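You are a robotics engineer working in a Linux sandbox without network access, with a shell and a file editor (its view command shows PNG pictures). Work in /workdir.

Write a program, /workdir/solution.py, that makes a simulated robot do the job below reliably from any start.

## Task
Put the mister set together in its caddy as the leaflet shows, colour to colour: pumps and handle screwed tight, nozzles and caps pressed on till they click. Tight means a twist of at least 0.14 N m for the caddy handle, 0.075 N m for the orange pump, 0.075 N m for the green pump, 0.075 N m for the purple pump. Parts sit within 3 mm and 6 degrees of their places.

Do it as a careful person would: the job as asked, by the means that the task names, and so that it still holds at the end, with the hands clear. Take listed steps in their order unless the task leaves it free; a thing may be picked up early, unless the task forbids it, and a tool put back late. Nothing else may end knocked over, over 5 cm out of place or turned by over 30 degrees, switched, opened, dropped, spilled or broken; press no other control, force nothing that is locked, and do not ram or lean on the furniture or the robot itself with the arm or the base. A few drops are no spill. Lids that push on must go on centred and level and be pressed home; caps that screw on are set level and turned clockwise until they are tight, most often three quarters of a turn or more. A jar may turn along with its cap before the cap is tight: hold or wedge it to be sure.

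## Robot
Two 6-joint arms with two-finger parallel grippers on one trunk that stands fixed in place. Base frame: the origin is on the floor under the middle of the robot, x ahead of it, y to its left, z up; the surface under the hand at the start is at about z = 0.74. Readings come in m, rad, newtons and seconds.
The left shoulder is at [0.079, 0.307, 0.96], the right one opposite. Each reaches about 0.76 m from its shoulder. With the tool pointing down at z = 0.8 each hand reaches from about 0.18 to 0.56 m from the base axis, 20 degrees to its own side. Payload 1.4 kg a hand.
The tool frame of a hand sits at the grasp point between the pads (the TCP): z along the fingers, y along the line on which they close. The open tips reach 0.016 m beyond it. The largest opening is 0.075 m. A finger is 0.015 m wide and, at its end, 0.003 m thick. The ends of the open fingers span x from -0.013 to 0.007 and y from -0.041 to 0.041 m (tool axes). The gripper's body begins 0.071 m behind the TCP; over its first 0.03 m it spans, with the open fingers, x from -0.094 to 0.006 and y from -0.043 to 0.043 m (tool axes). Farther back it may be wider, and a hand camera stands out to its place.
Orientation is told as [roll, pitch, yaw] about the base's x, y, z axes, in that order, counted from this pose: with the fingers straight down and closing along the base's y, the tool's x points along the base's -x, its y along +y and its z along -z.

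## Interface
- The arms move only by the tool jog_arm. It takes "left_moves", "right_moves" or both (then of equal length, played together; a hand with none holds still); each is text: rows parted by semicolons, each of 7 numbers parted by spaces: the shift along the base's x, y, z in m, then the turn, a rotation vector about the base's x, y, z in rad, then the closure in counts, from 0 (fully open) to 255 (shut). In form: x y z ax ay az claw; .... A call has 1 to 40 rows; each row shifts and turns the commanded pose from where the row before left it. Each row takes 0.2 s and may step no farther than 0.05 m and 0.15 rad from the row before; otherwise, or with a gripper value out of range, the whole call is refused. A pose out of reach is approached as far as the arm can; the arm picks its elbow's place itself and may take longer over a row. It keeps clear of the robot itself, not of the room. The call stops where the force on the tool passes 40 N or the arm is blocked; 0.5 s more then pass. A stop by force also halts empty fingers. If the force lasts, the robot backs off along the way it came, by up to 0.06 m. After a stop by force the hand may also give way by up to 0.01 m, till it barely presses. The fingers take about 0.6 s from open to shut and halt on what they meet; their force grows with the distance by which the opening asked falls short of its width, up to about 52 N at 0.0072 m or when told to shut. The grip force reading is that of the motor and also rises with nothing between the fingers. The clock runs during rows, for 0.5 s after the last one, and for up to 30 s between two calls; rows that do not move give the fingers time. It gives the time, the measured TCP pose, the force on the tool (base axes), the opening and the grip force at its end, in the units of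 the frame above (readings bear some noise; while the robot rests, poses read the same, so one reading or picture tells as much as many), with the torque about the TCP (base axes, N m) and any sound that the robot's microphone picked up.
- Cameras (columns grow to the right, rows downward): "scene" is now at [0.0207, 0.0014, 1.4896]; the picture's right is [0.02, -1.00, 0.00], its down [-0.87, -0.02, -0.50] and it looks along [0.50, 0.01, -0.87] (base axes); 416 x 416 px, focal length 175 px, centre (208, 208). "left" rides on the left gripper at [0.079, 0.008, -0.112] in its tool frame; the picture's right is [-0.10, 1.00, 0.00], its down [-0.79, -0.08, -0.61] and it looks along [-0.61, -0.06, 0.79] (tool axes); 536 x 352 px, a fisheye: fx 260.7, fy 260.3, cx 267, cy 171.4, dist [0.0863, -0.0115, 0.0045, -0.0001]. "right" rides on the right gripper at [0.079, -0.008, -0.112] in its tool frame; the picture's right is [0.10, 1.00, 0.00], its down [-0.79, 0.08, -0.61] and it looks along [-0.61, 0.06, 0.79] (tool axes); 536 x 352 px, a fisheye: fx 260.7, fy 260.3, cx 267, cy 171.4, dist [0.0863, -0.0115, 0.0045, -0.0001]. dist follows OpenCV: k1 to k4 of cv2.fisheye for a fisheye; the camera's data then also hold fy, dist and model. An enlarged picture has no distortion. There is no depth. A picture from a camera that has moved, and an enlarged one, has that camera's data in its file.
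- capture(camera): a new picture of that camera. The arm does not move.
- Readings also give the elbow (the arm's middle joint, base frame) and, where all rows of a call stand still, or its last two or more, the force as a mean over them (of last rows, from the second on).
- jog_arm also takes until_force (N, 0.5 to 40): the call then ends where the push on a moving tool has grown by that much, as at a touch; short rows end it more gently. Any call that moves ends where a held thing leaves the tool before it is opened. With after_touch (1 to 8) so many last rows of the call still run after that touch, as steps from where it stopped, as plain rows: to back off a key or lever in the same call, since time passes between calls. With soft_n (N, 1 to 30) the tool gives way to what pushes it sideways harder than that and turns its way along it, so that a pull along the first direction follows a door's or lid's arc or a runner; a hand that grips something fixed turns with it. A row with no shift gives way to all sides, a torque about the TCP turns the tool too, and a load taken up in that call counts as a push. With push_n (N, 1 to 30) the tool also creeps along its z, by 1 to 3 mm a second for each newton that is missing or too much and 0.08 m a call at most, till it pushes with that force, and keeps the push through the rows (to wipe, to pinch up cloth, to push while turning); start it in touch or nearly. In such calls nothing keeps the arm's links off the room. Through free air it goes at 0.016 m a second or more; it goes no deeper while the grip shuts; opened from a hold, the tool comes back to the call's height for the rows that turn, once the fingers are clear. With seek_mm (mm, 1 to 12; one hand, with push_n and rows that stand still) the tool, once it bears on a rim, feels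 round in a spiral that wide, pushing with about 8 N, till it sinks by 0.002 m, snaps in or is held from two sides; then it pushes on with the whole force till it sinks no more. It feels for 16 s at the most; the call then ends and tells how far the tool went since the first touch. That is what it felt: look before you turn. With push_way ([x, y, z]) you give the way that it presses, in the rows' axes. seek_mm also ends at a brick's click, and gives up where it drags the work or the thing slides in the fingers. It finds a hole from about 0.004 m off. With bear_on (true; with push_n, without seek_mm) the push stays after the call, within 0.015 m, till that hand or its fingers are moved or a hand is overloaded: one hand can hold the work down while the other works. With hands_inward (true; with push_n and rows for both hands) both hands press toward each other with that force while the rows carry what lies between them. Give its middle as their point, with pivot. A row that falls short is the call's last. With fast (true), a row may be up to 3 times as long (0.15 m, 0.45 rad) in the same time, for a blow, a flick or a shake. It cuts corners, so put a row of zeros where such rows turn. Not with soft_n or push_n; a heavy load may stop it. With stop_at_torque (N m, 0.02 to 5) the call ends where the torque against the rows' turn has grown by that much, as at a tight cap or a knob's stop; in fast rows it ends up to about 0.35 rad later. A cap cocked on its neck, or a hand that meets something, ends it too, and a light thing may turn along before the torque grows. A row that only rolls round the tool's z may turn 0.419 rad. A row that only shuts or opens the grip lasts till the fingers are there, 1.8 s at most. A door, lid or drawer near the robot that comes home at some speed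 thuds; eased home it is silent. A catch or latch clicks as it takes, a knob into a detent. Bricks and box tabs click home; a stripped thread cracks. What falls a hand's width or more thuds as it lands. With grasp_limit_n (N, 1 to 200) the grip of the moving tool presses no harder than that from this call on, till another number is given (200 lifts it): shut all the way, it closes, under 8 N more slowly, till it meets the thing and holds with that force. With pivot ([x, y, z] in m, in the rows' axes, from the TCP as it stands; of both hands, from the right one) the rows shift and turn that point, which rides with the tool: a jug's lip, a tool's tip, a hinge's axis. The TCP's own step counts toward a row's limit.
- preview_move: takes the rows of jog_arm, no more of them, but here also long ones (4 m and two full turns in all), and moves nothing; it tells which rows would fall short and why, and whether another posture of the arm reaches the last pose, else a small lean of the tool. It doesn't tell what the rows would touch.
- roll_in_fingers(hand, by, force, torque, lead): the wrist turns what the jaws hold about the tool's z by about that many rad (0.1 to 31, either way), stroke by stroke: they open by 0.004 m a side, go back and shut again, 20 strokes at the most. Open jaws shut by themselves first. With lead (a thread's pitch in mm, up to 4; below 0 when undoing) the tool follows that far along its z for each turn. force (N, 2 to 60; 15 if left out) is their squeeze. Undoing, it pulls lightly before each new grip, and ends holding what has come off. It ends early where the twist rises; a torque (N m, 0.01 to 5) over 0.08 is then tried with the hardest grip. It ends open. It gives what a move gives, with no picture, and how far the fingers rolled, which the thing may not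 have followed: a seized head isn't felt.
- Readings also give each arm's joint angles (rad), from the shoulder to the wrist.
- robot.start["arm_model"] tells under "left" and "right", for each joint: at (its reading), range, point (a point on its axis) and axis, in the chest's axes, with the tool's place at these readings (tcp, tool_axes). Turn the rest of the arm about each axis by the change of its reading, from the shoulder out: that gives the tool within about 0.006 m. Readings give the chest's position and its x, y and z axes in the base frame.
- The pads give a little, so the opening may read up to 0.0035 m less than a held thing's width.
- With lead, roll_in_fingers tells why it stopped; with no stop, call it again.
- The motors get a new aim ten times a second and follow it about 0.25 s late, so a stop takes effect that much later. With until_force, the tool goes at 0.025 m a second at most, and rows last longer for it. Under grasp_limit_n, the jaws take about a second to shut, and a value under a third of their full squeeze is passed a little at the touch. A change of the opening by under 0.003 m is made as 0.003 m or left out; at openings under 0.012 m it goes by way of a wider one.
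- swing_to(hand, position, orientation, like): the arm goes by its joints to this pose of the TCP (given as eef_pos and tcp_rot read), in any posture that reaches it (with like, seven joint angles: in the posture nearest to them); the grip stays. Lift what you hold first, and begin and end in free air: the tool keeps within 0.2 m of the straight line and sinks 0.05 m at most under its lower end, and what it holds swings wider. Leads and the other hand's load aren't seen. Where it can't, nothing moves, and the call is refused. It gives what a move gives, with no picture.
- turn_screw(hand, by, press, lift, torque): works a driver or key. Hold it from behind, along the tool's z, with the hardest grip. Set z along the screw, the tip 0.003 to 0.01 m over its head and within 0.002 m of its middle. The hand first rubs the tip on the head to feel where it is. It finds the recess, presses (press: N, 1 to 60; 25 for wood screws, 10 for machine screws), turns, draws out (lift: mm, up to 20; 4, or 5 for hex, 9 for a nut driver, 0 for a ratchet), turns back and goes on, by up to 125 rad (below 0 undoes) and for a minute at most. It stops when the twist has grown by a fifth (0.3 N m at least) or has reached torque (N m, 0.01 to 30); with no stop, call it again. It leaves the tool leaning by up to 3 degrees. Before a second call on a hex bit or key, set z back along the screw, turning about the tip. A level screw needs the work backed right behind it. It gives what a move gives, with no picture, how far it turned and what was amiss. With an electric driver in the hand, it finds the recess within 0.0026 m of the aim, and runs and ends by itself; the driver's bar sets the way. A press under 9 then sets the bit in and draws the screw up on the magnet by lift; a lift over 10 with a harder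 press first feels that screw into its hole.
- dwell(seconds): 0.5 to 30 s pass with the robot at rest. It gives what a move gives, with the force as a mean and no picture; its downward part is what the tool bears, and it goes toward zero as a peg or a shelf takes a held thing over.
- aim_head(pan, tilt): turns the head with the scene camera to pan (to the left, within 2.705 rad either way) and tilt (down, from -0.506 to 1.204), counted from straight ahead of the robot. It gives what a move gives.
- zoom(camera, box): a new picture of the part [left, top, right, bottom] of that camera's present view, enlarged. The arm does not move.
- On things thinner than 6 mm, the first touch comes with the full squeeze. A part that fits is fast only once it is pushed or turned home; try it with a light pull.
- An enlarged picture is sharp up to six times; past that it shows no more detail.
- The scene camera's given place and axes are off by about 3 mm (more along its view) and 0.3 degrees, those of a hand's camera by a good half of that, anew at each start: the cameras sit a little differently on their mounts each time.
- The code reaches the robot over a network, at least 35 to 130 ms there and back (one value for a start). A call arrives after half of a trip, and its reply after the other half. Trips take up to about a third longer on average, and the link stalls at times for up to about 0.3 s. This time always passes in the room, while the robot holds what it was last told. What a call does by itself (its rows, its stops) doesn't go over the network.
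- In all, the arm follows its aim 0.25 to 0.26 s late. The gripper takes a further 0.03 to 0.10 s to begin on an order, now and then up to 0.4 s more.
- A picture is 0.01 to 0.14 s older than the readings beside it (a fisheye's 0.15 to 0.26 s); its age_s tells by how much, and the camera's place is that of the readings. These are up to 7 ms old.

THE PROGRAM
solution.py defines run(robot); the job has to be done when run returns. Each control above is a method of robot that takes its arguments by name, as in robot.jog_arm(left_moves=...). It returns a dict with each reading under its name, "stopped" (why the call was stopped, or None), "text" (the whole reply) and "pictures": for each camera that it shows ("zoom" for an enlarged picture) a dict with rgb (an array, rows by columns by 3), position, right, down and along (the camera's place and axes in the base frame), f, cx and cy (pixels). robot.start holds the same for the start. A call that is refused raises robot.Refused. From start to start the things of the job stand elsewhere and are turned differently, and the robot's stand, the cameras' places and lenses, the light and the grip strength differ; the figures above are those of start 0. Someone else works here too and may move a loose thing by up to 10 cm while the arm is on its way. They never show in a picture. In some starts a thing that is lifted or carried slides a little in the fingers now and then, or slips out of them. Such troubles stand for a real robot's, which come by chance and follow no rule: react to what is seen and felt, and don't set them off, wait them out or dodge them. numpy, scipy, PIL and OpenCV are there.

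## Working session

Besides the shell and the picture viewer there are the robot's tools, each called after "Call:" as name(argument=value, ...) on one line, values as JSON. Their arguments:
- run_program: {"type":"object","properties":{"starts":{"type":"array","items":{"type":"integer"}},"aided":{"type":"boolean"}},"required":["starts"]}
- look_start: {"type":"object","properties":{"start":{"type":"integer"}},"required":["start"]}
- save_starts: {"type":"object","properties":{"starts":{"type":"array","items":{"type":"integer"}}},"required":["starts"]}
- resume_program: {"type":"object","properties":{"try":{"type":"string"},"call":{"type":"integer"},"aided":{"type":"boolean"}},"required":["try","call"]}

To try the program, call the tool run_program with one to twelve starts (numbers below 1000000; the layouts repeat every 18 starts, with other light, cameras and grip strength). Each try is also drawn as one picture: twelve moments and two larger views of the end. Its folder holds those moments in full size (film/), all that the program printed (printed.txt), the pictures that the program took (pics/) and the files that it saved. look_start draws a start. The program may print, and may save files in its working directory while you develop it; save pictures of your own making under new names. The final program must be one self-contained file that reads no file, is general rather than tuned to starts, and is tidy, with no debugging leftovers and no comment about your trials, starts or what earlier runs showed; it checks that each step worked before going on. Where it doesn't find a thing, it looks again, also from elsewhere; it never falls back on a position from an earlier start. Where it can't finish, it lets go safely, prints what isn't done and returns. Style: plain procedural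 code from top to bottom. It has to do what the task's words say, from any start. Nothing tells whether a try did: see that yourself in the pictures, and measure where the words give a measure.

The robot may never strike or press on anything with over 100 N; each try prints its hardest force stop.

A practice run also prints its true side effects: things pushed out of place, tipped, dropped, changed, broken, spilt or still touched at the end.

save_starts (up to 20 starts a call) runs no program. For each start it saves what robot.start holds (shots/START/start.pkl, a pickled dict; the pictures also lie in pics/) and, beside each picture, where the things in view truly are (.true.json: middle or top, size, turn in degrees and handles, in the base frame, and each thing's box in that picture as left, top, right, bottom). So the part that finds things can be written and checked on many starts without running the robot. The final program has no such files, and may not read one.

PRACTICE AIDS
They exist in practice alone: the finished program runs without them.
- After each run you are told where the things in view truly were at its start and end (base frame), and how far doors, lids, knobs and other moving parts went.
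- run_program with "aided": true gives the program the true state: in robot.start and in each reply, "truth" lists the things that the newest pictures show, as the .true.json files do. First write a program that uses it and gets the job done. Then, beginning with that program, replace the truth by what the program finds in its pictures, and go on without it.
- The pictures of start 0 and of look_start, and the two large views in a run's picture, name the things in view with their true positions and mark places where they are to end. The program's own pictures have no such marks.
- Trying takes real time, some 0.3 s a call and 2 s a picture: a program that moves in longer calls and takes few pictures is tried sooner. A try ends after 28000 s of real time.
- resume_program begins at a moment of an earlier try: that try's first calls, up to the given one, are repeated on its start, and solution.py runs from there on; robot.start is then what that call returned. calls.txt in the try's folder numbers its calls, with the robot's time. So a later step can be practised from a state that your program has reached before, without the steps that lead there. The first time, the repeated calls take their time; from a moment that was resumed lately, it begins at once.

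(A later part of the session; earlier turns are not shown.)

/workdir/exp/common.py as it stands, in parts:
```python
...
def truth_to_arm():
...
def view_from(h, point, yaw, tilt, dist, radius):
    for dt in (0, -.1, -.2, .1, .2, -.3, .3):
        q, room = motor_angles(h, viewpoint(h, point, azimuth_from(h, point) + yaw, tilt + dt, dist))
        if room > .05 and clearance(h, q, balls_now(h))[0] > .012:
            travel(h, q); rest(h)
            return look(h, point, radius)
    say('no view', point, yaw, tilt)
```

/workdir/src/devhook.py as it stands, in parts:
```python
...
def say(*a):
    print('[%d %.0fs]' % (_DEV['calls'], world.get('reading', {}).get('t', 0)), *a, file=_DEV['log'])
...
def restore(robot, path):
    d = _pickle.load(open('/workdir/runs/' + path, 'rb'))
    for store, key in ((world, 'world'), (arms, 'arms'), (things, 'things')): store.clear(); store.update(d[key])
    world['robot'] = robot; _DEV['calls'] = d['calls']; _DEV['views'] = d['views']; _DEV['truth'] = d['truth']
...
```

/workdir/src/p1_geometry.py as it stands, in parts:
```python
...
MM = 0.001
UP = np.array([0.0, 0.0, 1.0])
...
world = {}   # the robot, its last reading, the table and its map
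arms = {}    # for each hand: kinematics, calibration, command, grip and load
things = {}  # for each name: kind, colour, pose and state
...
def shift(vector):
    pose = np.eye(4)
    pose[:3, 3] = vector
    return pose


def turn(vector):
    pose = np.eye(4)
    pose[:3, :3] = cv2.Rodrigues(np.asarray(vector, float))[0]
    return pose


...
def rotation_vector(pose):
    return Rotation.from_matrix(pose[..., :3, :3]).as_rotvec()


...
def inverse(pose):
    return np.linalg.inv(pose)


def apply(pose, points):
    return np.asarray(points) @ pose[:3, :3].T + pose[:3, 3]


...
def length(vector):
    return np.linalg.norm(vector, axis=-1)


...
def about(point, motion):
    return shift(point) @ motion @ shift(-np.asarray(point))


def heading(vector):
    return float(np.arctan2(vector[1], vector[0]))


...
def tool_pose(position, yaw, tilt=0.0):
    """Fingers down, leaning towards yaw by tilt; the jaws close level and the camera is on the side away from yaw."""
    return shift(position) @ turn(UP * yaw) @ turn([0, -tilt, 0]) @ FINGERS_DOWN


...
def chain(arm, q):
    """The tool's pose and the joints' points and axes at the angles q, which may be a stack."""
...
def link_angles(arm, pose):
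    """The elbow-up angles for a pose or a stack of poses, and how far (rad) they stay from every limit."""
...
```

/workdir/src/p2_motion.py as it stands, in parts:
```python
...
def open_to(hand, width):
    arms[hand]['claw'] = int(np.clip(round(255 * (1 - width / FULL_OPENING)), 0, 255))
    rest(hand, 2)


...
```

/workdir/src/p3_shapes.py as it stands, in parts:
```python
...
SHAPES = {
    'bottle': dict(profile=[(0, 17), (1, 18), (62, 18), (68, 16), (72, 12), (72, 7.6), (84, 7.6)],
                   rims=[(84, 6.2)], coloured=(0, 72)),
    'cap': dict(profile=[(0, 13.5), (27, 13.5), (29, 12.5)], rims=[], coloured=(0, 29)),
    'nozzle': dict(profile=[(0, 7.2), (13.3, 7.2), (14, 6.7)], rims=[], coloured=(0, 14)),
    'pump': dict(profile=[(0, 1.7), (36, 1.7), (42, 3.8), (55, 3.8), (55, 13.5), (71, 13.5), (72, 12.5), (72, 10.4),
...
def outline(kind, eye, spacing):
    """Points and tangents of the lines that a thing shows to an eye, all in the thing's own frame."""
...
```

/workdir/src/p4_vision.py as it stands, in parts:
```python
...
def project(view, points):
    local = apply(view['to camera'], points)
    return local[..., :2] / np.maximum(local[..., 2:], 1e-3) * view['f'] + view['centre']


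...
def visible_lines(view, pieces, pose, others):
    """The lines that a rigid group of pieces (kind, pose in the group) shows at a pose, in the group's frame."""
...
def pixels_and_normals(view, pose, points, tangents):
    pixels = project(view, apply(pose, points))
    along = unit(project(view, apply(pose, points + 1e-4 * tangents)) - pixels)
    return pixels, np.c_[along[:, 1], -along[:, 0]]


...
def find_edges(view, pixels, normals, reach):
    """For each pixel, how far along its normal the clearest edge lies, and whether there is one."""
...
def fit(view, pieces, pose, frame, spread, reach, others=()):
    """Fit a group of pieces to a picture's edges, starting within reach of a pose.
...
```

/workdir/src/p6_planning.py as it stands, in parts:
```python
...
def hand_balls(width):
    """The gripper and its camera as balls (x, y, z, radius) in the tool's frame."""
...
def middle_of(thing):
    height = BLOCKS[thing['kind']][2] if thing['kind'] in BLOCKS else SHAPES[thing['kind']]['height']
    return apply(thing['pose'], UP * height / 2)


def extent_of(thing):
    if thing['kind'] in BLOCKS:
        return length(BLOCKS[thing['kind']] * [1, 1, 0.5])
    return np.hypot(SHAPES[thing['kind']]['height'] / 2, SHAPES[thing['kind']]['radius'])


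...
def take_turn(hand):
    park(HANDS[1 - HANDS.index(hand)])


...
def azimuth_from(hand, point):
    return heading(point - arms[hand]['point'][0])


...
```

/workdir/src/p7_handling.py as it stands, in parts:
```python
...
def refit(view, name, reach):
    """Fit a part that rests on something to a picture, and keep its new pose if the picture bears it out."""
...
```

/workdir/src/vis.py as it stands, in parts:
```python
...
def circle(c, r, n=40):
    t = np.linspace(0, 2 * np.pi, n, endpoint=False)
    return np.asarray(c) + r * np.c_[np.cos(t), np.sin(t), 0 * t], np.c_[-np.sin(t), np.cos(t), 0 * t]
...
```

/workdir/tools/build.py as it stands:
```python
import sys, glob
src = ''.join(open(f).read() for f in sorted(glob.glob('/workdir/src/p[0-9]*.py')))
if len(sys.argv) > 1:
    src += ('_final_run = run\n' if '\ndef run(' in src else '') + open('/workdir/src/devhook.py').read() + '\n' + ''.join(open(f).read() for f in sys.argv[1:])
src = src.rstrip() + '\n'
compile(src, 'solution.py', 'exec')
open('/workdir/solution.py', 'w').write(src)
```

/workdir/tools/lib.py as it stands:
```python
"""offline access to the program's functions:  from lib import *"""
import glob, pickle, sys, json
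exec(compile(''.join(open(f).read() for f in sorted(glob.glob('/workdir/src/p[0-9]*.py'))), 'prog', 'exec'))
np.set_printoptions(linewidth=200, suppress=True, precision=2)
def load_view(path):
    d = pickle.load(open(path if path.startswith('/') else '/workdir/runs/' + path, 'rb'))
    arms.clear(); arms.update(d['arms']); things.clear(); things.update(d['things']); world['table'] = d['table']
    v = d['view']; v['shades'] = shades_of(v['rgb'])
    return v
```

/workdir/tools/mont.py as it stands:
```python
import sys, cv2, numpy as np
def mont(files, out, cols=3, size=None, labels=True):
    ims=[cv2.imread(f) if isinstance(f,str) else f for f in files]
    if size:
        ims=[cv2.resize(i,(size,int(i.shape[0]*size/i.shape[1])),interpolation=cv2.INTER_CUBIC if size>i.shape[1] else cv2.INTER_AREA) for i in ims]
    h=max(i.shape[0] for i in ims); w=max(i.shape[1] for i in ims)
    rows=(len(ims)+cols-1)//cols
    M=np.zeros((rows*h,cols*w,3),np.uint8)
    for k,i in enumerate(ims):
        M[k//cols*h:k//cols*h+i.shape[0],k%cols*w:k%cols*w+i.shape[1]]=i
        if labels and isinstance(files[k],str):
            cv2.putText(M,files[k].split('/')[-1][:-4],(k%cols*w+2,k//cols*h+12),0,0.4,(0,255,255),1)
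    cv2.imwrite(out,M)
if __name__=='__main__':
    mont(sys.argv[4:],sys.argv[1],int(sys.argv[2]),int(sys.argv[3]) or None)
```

```bash
cd /workdir && r=$(ls -d runs/* | tail -1); echo $r; grep -v "^\[[0-9]* [0-9]*s\] [a-z ]*$" $r/dev.txt | cut -c1-120;  python3 tools/mont.py tmp/m.png 8 240 $r/v/*.jpg
```

```text
runs/012_start0
[58 121s]   fit v17 left ['bottle'] share 0.57 n 196 d [-0.63  1.34  0.26] [-0.01 -0.06  0.  ] sd [0.18 0.06 0.47]
[61 124s]   fit v18 left ['bottle'] share 0.43 n 195 d [-0.91 -0.5  -0.7 ] [-0.05  0.01 -0.  ] sd [0.38 0.06 0.2 ]
[64 128s]   fit v19 left ['bottle'] share 0.54 n 194 d [-1.78 -0.65 -1.41] [-0.05  0.03 -0.  ] sd [0.19 0.25 0.24]
[67 133s]   fit v20 left ['bottle'] share 0.57 n 193 d [ 0.68  1.55 -0.24] [0.02 0.03 0.  ] sd [0.09 0.3  0.24]
[70 137s]   fit v21 left ['cap'] share 0.42 n 166 d [-0.82  2.1  -1.06] [ 0.01 -0.02  0.  ] sd [0.12 0.08 0.35]
[73 140s]   fit v22 left ['cap'] share 0.44 n 166 d [ 3.8  -0.86 -2.94] [0.04 0.02 0.  ] sd [0.23 0.15 0.17]
[76 144s]   fit v23 left ['cap'] share 0.43 n 168 d [ 3.6   2.58 -3.33] [0.02 0.03 0.  ] sd [0.24 0.1  0.19]
[79 149s]   fit v24 left ['cap'] share 0.61 n 151 d [-0.01 -0.38 -2.18] [0.   0.05 0.  ] sd [0.05 0.31 0.19]
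[82 155s]   fit v25 left ['handle'] share 0.56 n 137 d [-0.53  1.89 -0.83] [-0.01 -0.02  0.  ] sd [0.4  0.13 0.73]
[83 155s]   ROBOT jog_arm ["left hand out of reach, approached as far as the arm can: row 6 (row 6: the arm would meet t
[84 157s] Traceback (most recent call last):
  File "solution.py", line 1016, in run
    experiment(_Counting(robot))
    ~~~~~~~~~~^^^^^^^^^^^^^^^^^^
  File "solution.py", line 1073, in experiment
    v = view_from(h, middle_of(things[n]), yaw, tilt, .2 + extent_of(things[n]) * .5, extent_of(things[n]) + .012)
  File "solution.py", line 1064, in view_from
    travel(h, q); rest(h)
    ~~~~~~^^^^^^
  File "solution.py", line 785, in travel
    return follow(hand, best[1], pace)
  File "solution.py", line 296, in follow
    reading = send(hand, points + arm['band'] * way - arm['bias'] + extra)
  File "solution.py", line 276, in send
    raise Stopped('the %s arm stopped: %s' % (hand, reading['stopped'] or 'out of reach'))
<run_path>.Stopped: the left arm stopped: out of reach

[84 157s] END cpu 1
[84 157s] CHECKPOINT end call 84
```

View /workdir/tmp/m.png

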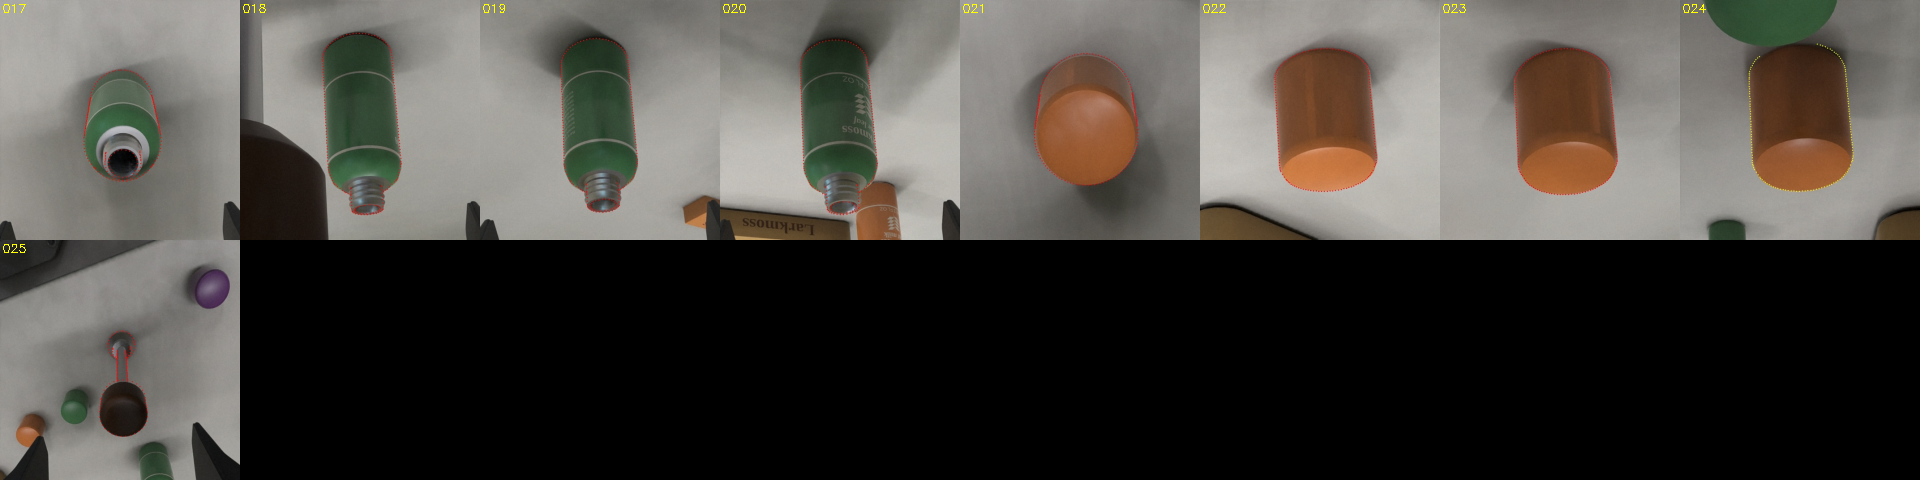

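```bash
cd /workdir && grep ROBOT runs/012_start0/dev.txt | cut -c1-400; cat > exp/e4.py <<'E'
def experiment(robot):
    restore(robot, '011_start0/cp_cal.pkl'); truth_to_arm()
    h = 'left'; rs = np.random.RandomState(0); out = []
    now = chain(arms[h], arms[h]['aim'])[0]
    while len(out) < 260:
        p = [rs.uniform(.05, .45), rs.uniform(-.2, .6), rs.uniform(.75, .95)]
        pose = tool_pose(p, azimuth_from(h, p) + rs.uniform(-2.2, 2.2), rs.uniform(-.6, 1.1))
        q, room = link_angles(arms[h], pose)
        if room < .03: continue
        P = chain(arms[h], np.linspace(arms[h]['aim'], q, 9))[0]
        steps = np.c_[np.diff(P[:, :3, 3], axis=0), rotation_vector(P[1:] @ inverse(P[:-1]))]
        r = robot.r.preview_move(left_moves=';'.join('%.5f %.5f %.5f %.5f %.5f %.5f 0' % tuple(s) for s in steps))
        out.append((q, r['text']))
    _pickle.dump((arms[h]['aim'], out), open('prev.pkl', 'wb'))
    for h, names in (('left', ['handle', 'green nozzle']), ('right', ['orange nozzle', 'green pump', 'orange pump', 'funnel'])):
        take_turn(h); open_to(h, .075)
        for n in names:
            for yaw, tilt in ((0, 0), (0, .6), (1.2, .6), (-1.2, .6)):
                try:
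                    v = view_from(h, middle_of(things[n]), yaw, tilt, .2 + extent_of(things[n]) * .5, extent_of(things[n]) + .012)
                    if v: refit(v, n, .01)
                except Trouble as e: say(e)
E
python3 tools/build.py exp/common.py exp/e4.py
```

```text
[83 155s]   ROBOT jog_arm ["left hand out of reach, approached as far as the arm can: row 6 (row 6: the arm would meet the robot's body; short by 0.01 m and 0.087 rad)"]
```

Call:
resume_program(try="011_start0", call=54)

```text
start 0: the program ran to its end; ended at 255 s after 331 calls; force stops 0; side effects: none; picture: runs/013_start0/film.png
truly, at the start (base frame, m): bamboo caddy middle [0.485, -0.008, 0.76], turned -175.0 degrees; orange bottle middle [0.542, 0.135, 0.782], turned 167.0 degrees; green bottle middle [0.446, 0.251, 0.782], turned 158.0 degrees; purple bottle middle [0.431, 0.403, 0.782], turned -9.0 degrees; refill funnel middle [0.461, -0.332, 0.813], turned -158.0 degrees; caddy handle middle [0.313, 0.251, 0.812], turned -164.0 degrees; orange pump middle [0.52, -0.453, 0.753], turned -14.0 degrees; orange nozzle middle [0.391, -0.151, 0.747], turned -151.0 degrees; orange cap middle [0.365, 0.131, 0.754], turned -11.0 degrees; green pump middle [0.373, -0.296, 0.752], turned -130.0 degrees; green nozzle middle [0.346, 0.044, 0.747], turned 33.0 degrees; green cap middle [0.353, 0.189, 0.754], turned -174.0 degrees; purple pump middle [0.563, -0.38, 0.753], turned -179.0 degrees; purple nozzle middle [0.534, -0.159, 0.747], turned 21.0 degrees; purple cap middle [0.288, 0.333, 0.754], turned 92.0 degrees; soap box middle [0.415, 0.485, 0.748], turned -84.0 degrees
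truly, at the end (base frame, m): bamboo caddy middle [0.485, -0.008, 0.76], turned -175.0 degrees; orange bottle middle [0.542, 0.135, 0.782], turned 167.0 degrees; green bottle middle [0.446, 0.251, 0.782], turned 158.0 degrees; purple bottle middle [0.431, 0.403, 0.782], turned -9.0 degrees; refill funnel middle [0.461, -0.332, 0.813], turned -158.0 degrees; caddy handle middle [0.313, 0.251, 0.812], turned -164.0 degrees; orange pump middle [0.52, -0.453, 0.753], turned -14.0 degrees; orange nozzle middle [0.391, -0.151, 0.747], turned -151.0 degrees; orange cap middle [0.365, 0.131, 0.754], turned -11.0 degrees; green pump middle [0.373, -0.296, 0.752], turned -130.0 degrees; green nozzle middle [0.346, 0.044, 0.747], turned 33.0 degrees; green cap middle [0.353, 0.189, 0.754], turned -174.0 degrees; purple pump middle [0.563, -0.38, 0.753], turned -179.0 degrees; purple nozzle middle [0.534, -0.159, 0.747], turned 21.0 degrees; purple cap middle [0.288, 0.333, 0.754], turned 92.0 degrees; pump holder middle [0.451, -0.307, 0.775], turned -68.0 degrees
```

```bash
cd /workdir && r=$(ls -d runs/* | tail -1); echo $r; cut -c1-110 $r/dev.txt;  python3 tools/mont.py tmp/m.png 8 240 $r/v/*.jpg; python3 - <<E
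import pickle,collections,re
a,o=pickle.load(open('$r/prev.pkl','rb'))
c=collections.Counter(re.sub(r'[-\d.]+','N',t)[:230] for q,t in o)
for t,n in c.most_common(6): print(n,t)
print([t for q,t in o if 'meet' in t][0])
E
```

```text
runs/013_start0
[58 141s]   fit v17 left ['handle'] share 0.60 n 137 d [ 0.31  1.6  -1.18] [ 0.03 -0.12  0.  ] sd [0.36 0.12 0
[59 141s]   ROBOT jog_arm ["left hand out of reach, approached as far as the arm can: row 6 (row 6: the arm wo
[60 144s] the left arm stopped: out of reach
[63 148s]   fit v18 left ['handle'] share 0.59 n 160 d [-2.58 -2.68 -1.14] [-0.13 -0.06 -0.  ] sd [0.4  0.36 0
[66 155s]   fit v19 left ['handle'] share 0.63 n 162 d [ 8.19 -0.73  0.11] [-0.14 -0.08 -0.  ] sd [0.54 0.18 0
[69 159s]   fit v20 left ['nozzle'] share 0.43 n 110 d [-0.67  1.61 -1.38] [ 0.03 -0.06  0.  ] sd [0.14 0.16 0
[72 162s]   fit v21 left ['nozzle'] share 0.57 n 108 d [ 0.81 -0.06 -1.82] [0.   0.02 0.  ] sd [0.31 0.28 0.28
[75 166s]   fit v22 left ['nozzle'] share 0.50 n 110 d [ 0.51  2.16 -0.56] [-0.02  0.01 -0.  ] sd [0.38 0.19 0
[78 174s]   fit v23 left ['nozzle'] share 0.64 n 111 d [-1.79  0.19 -0.1 ] [ 0.  0. -0.] sd [0.13 0.31 0.23]
[83 188s]   fit v24 right ['nozzle'] share 0.48 n 111 d [-0.68  0.23 -1.88] [ 0.01 -0.07  0.  ] sd [0.17 0.1  
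[83 188s] no view [ 0.4  -0.15  0.75] 0 0.6
[86 192s]   fit v25 right ['nozzle'] share 0.74 n 35 d [-1.27  1.49 -0.82] [-0.    0.03  0.  ] sd [0.1  0.84 0
[89 199s]   fit v26 right ['nozzle'] share 0.51 n 111 d [ 2.15 -2.29 -1.56] [ 0.02 -0.    0.  ] sd [0.27 0.24 
[92 203s]   fit v27 right ['pump'] share 0.08 n 177 d [-2.61 -5.22  0.01] [ 0.    0.36 -2.26] sd [0.75 0.26 1.
[95 206s]   fit v28 right ['pump'] share 0.10 n 163 d [-0.18  4.04  0.12] [-0.   -0.77  0.77] sd [1.08 1.05 0.
[98 211s]   fit v29 right ['pump'] share 0.15 n 140 d [-11.21   0.7    0.04] [-0.    3.02 -0.17] sd [1.18 0.49
[101 218s]   fit v30 right ['pump'] share 0.06 n 173 d [-7.75 -2.32 -0.03] [-0.    0.6   4.01] sd [1.05 1.06 0
[104 222s]   fit v31 right ['pump'] share 0.15 n 204 d [ 5.96 -2.06 -0.01] [-0.    0.73 -0.98] sd [0.78 0.12 0
[107 225s]   fit v32 right ['pump'] share 0.16 n 117 d [ 2.22 10.62  0.03] [-0.    0.19 -0.44] sd [1.51 0.36 0
[110 229s]   fit v33 right ['pump'] share 0.16 n 200 d [-1.56 -0.45  0.02] [-0.    0.82  0.99] sd [0.34 1.13 0
[113 236s]   fit v34 right ['pump'] share 0.10 n 85 d [ 1.16 -5.97 -0.11] [-0.    4.88  0.08] sd [0.6  1.37 0.
[116 241s]   fit v35 right ['funnel'] share 0.74 n 226 d [-1.86  1.12 -0.41] [-0.    0.08  0.  ] sd [0.12 0.06
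[119 244s]   fit v36 right ['funnel'] share 0.70 n 233 d [ 0.27 -0.96  0.16] [-0.06 -0.04  0.  ] sd [0.34 0.06
[122 248s]   fit v37 right ['funnel'] share 0.64 n 234 d [0.68 0.08 0.19] [-0.01 -0.02  0.  ] sd [0.33 0.05 0.
[125 255s]   fit v38 right ['funnel'] share 0.62 n 232 d [-0.39  0.19 -0.09] [ 0.08 -0.02 -0.  ] sd [0.28 0.24
[125 255s] END cpu 4
[125 255s] CHECKPOINT end call 125
181 every row is in reach
22 left hand would fall short: row N, N, N (row N: the arm would meet the robot's body; short by N m and N rad; no clear posture reaches the last pose from here)
15 left hand would fall short: row N, N (row N: the arm would meet the robot's body; short by N m and N rad; no clear posture reaches the last pose from here)
14 left hand would fall short: row N (row N: the arm would meet the robot's body; short by N m and N rad; no clear posture reaches the last pose from here; it does with the tool turned by [N, N, N] rad about the base axes)
13 left hand would fall short: row N, N, N, N (row N: the arm would meet the robot's body; short by N m and N rad; no clear posture reaches the last pose from here)
6 left hand would fall short: row N (row N: the arm would meet the robot's body; short by N m and N rad; no clear posture reaches the last pose from here)
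left hand would fall short: row 8 (row 8: the arm would meet the robot's body; short by 0.006 m and 0.017 rad; no clear posture reaches the last pose from here; it does with the tool turned by [-0.157, 0.052, -0.209] rad about the base axes)
```

View /workdir/tmp/m.png

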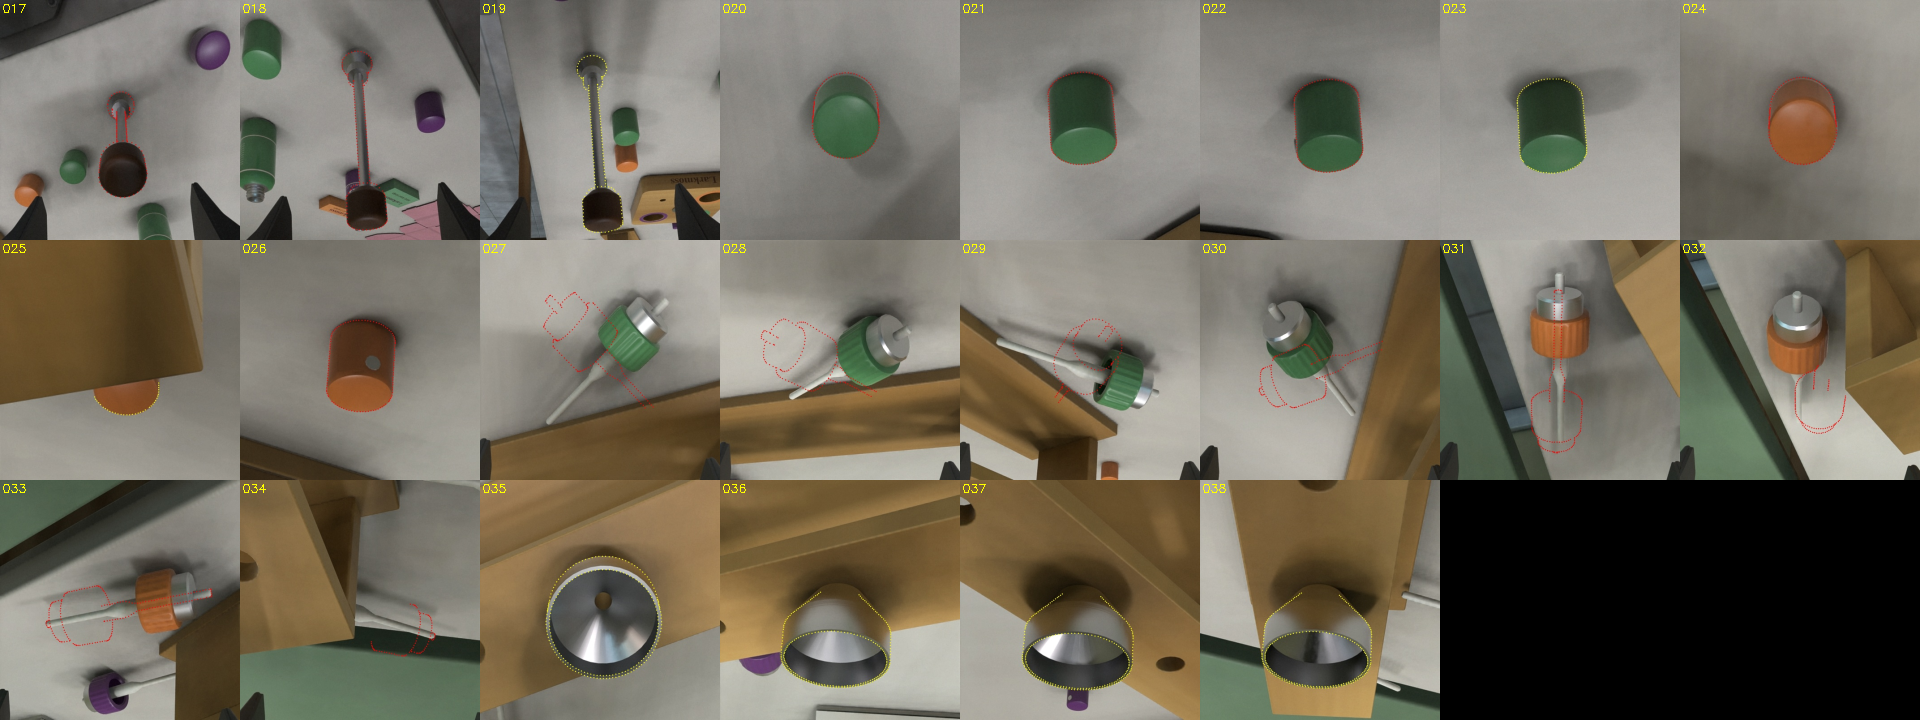

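```bash
cd /workdir && cat > tmp/b3.py <<'E'
import sys; sys.path.insert(0,'/workdir/tools')
from lib import *
from scipy.spatial import cKDTree
def setshape(kind,prof,rims):
    SHAPES[kind]['profile']=np.array(prof)*MM; SHAPES[kind]['rims']=np.array(rims).reshape(-1,2)*MM
M={
'cap':([('012_start0',i,'orange cap') for i in (21,22,23,24)],[13.5,27,29,12.3],lambda p:([(0,p[0]),(p[1],p[0]),(p[2],p[3])],[])),
'nozzle':([('013_start0',i,'green nozzle') for i in (20,21,22,23)]+[('013_start0',i,'orange nozzle') for i in (24,26)],[7.2,13.3,14,6.5],lambda p:([(0,p[0]),(p[1],p[0]),(p[2],p[3])],[])),
'bottle':([('012_start0',i,'green bottle') for i in (17,18,19,20)]+[('011_start0',17,'orange bottle'),('011_start0',21,'green bottle')],[18,17,62,68,16,72,12,8.3,84,7.6,6.2],lambda p:([(0,p[1]),(1.5,p[0]),(p[2],p[0]),(p[3],p[4]),(p[5],p[6]),(p[5],p[7]),(p[8]-1.5,p[7]),(p[8],p[9])],[(p[8],p[10])])),
'funnel':([('013_start0',i,'funnel') for i in (35,36,37,38)],[18,13,31,41,17],lambda p:([(0,3),(2,4),(p[1],4),(p[2],p[0]),(p[3],p[0])],[(p[3],p[4])])),
'handle':([('013_start0',i,'handle') for i in (17,18,19)]+[('012_start0',25,'handle')],[12.5,2,9,8,17,3.8,117,10,123,13.8,142,144,12],lambda p:([(0,p[0]),(p[1],p[0]),(p[2],p[3]),(p[4],p[3]),(p[4],p[5]),(p[6],p[5]),(p[6],p[7]),(p[8],p[9]),(p[10],p[9]),(p[11],p[12])],[])),
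'pump':([('013_start0',i,'green pump') for i in (27,28,29,30)]+[('013_start0',i,'orange pump') for i in (31,32,33)],[1.7,36,42,3.8,55,13.5,70.5,72,12.5,10.4,80,1.8,87],lambda p:([(0,p[0]),(p[1],p[0]),(p[2],p[3]),(p[4],p[3]),(p[4],p[5]),(p[6],p[5]),(p[7],p[8]),(p[7],p[9]),(p[10],p[9]),(p[10],p[11]),(p[12],p[11])],[])),
}
tiles=[]
for kind in sys.argv[1:]:
    L,p0,mk=M[kind]; p0=np.array(p0,float); V=[]; setshape(kind,*mk(p0)); last={}
    for r,i,n in L:
        v=load_view('%s/v/%03d.pkl'%(r,i)); th=things[n]
        if kind=='pump':
            if n not in last:
                mid=middle_of(th); best=(0,)
                for y in np.arange(0,6.28,.2):
                    P=about(mid,turn(UP*y))@th['pose']
                    o=fit(v,[(kind,np.eye(4))],P,shift(mid)@turn(UP*heading(P[:,2])),[.01,.01,.001,0,.05,.2],.008)
                    if o[1]>best[0]: best=(o[1],o[0])
                last[n]=best[1]
            th['pose']=last[n]
        elif kind!='funnel': th['pose'][2,3]=world['table']
        refit(v,n,.008); v['pose']=th['pose']; v['arms']=dict(arms); v['z0']=world['table'] if kind not in ('funnel','pump') else th['pose'][2,3]; V.append(v)
    x=np.zeros(len(p0)+5*len(V)); k=len(p0)
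    rot=.02 if kind=='pump' else .002
    def pose_of(x,i): d=x[k+5*i:][:5]; return shift(d[:3]*MM)@V[i]['pose']@about(UP*.04,turn([d[3]*rot,d[4]*rot,0]))
    for reach in (6,4,3,3):
        setshape(kind,*mk(p0+x[:k])); E=[]
        for i,v in enumerate(V):
            arms.update(v['arms']); P=pose_of(x,i); pts,tan=visible_lines(v,[(kind,np.eye(4))],P,[]); px,n=pixels_and_normals(v,P,pts,tan); f,g=find_edges(v,px,n,reach)
            E.append((px+f[:,None]*n)[g]); v['g']=g.mean()
        def res(x):
            setshape(kind,*mk(p0+x[:k])); out=[x[:k]*.5]
            for i,v in enumerate(V):
                P=pose_of(x,i); pts,tan=outline(kind,apply(inverse(P),v['eye']),.0004); px,n=pixels_and_normals(v,P,pts,tan); j=cKDTree(px).query(E[i])[1]
                d=((px[j]-E[i])*n[j]).sum(1); out.append(np.abs(d)); out.append([(P[2,3]-v['z0'])/MM*3,*x[k+5*i+3:][:2]*3])
            return np.concatenate(out)
        x=least_squares(res,x,loss='cauchy',f_scale=.7,diff_step=None,max_nfev=12).x
    print(kind,[tuple(np.round(a,1).tolist()) for a in mk(p0+x[:k])[0]],np.round(mk(p0+x[:k])[1],1).tolist(),'med',np.median(res(x)).round(2),'good',np.round([v['g'] for v in V],2),'dz',np.round([(pose_of(x,i)[2,3]-v['z0'])*1000 for i,v in enumerate(V)],1))
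    for i in (1,2):
        v=V[i]; P=pose_of(x,i); arms.update(v['arms']); im=v['rgb'][...,::-1].copy()
        for u in project(v,apply(P,visible_lines(v,[(kind,np.eye(4))],P,[])[0])): cv2.circle(im,tuple(np.round(u).astype(int)),1,(0,255,255),-1)
        tiles.append(im)
while len(tiles)%4: tiles.append(tiles[0]*0)
cv2.imwrite('tmp/m.png',np.vstack([np.hstack(tiles[i:i+4]) for i in range(0,len(tiles),4)]))
E
python3 tmp/b3.py cap nozzle bottle funnel handle pump
```

```text
cap [(0.0, 13.2), (25.9, 13.2), (28.0, 12.4)] [] med 0.15 good [0.07 0.19 0.15 0.71] dz [ 0.  -0.  -0.1  0.1]
nozzle [(0.0, 7.1), (12.5, 7.1), (13.4, 6.8)] [] med 0.15 good [0.74 0.7  0.67 0.14 0.6  0.76] dz [-1.3  0.4  0.1 -0.1 -0.3  0.2]
bottle [(0.0, 16.3), (1.5, 17.8), (63.0, 17.8), (68.2, 16.0), (71.8, 11.7), (71.8, 8.6), (82.0, 8.6), (83.5, 7.6)] [[83.5, 6.5]] med 0.19 good [0.68 0.63 0.73 0.72 0.77 0.7 ] dz [ 1.2  0.5  0.2  0.  -0.2 -0.3]
funnel [(0, 3), (2, 4), (10.3, 4.0), (30.9, 18.0), (41.0, 18.0)] [[41.0, 17.0]] med 0.17 good [0.88 0.71 0.66 0.7 ] dz [ 0.1  0.  -0.1 -0.1]
handle [(0.0, 13.1), (-0.0, 13.1), (6.5, 8.6), (12.2, 8.6), (12.2, 3.9), (116.2, 3.9), (116.2, 8.3), (122.5, 13.9), (138.7, 13.9), (141.8, 12.2)] [] med 0.15 good [0.85 0.79 0.85 0.85] dz [-0.1  0.2 -0.2  0. ]
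pump [(0.0, 1.7), (34.4, 1.7), (41.7, 3.9), (55.1, 3.9), (55.1, 13.4), (67.7, 13.4), (69.5, 13.1), (69.5, 10.3), (77.3, 10.3), (77.3, 1.9), (85.6, 1.9)] [] med 0.23 good [0.65 0.72 0.79 0.78 0.64 0.76 0.79] dz [ 0.  -0.2  6.4  0.1 -2.1 -0.1  0.2]
```

```bash
cd /workdir && cat > tmp/self.py <<'E'
import sys; sys.path.insert(0,'/workdir/tools')
from lib import *
import re
d=pickle.load(open('runs/011_start0/cp_cal.pkl','rb')); arms.update(d['arms']); a=arms['left']
q0,o=pickle.load(open('runs/013_start0/prev.pkl','rb'))
Q=[];Y=[]
for q,t in o:
    m=re.search(r'row (\d+)',t) if 'meet' in t else None
    if 'every row' not in t and not m: continue
    n=int(m.group(1)) if m else 9
    for k,qq in enumerate(np.linspace(q0,q,9)):
        if 0<k<=n: Q.append(qq); Y.append(k==n)
Q=np.array(Q);Y=np.array(Y); T,J,A=chain(a,Q); B=hand_balls(.075)
C=B[:,:3]@T[:,:3,:3].transpose(0,2,1)+T[:,None,:3,3]
C=np.concatenate([C,J[:,3:5]],1); R=np.r_[B[:,3],.04,.04]
print(len(Y),Y.sum(),a['point'])
def gap(p):
    trunk=length(np.maximum(np.abs(C[...,:2])-p[:2],0))-p[2]
    sh=length(np.maximum(np.abs(C-[p[3],.3,p[4]])-[0,0,p[5]],0))-p[6]
    return (np.minimum(trunk,sh)-R).min(1)
from scipy.optimize import differential_evolution
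f=lambda p:(lambda g:(np.maximum(g[Y]+.003,0).sum()*5+np.maximum(.003-g[~Y],0).sum()))(gap(p))
s=differential_evolution(f,[(0,.15),(0,.35),(0,.15),(0,.1),(.7,1),(0,.2),(0,.15)],seed=0,maxiter=25,popsize=8,polish=False)
g=gap(s.x); print(s.x*1000,(g[Y]>0).sum(),(g[~Y]<0).sum(),np.sort(g[Y])[-6:]*1000,np.sort(g[~Y])[:10]*1000)
E
python3 tmp/self.py
```

```text
1962 79 [[0.06 0.3  0.92]
 [0.08 0.31 0.96]
 [0.11 0.32 1.22]
 [0.34 0.41 1.2 ]
 [0.38 0.42 1.13]
 [0.34 0.41 1.09]]
[125.83 318.14   0.01  72.69 731.99  10.58 145.49] 16 133 [17.56 21.95 24.44 26.67 26.76 30.52] [-42.94 -40.01 -40.01 -40.01 -40.01 -40.01 -40.01 -40.01 -40.01 -40.01]
```

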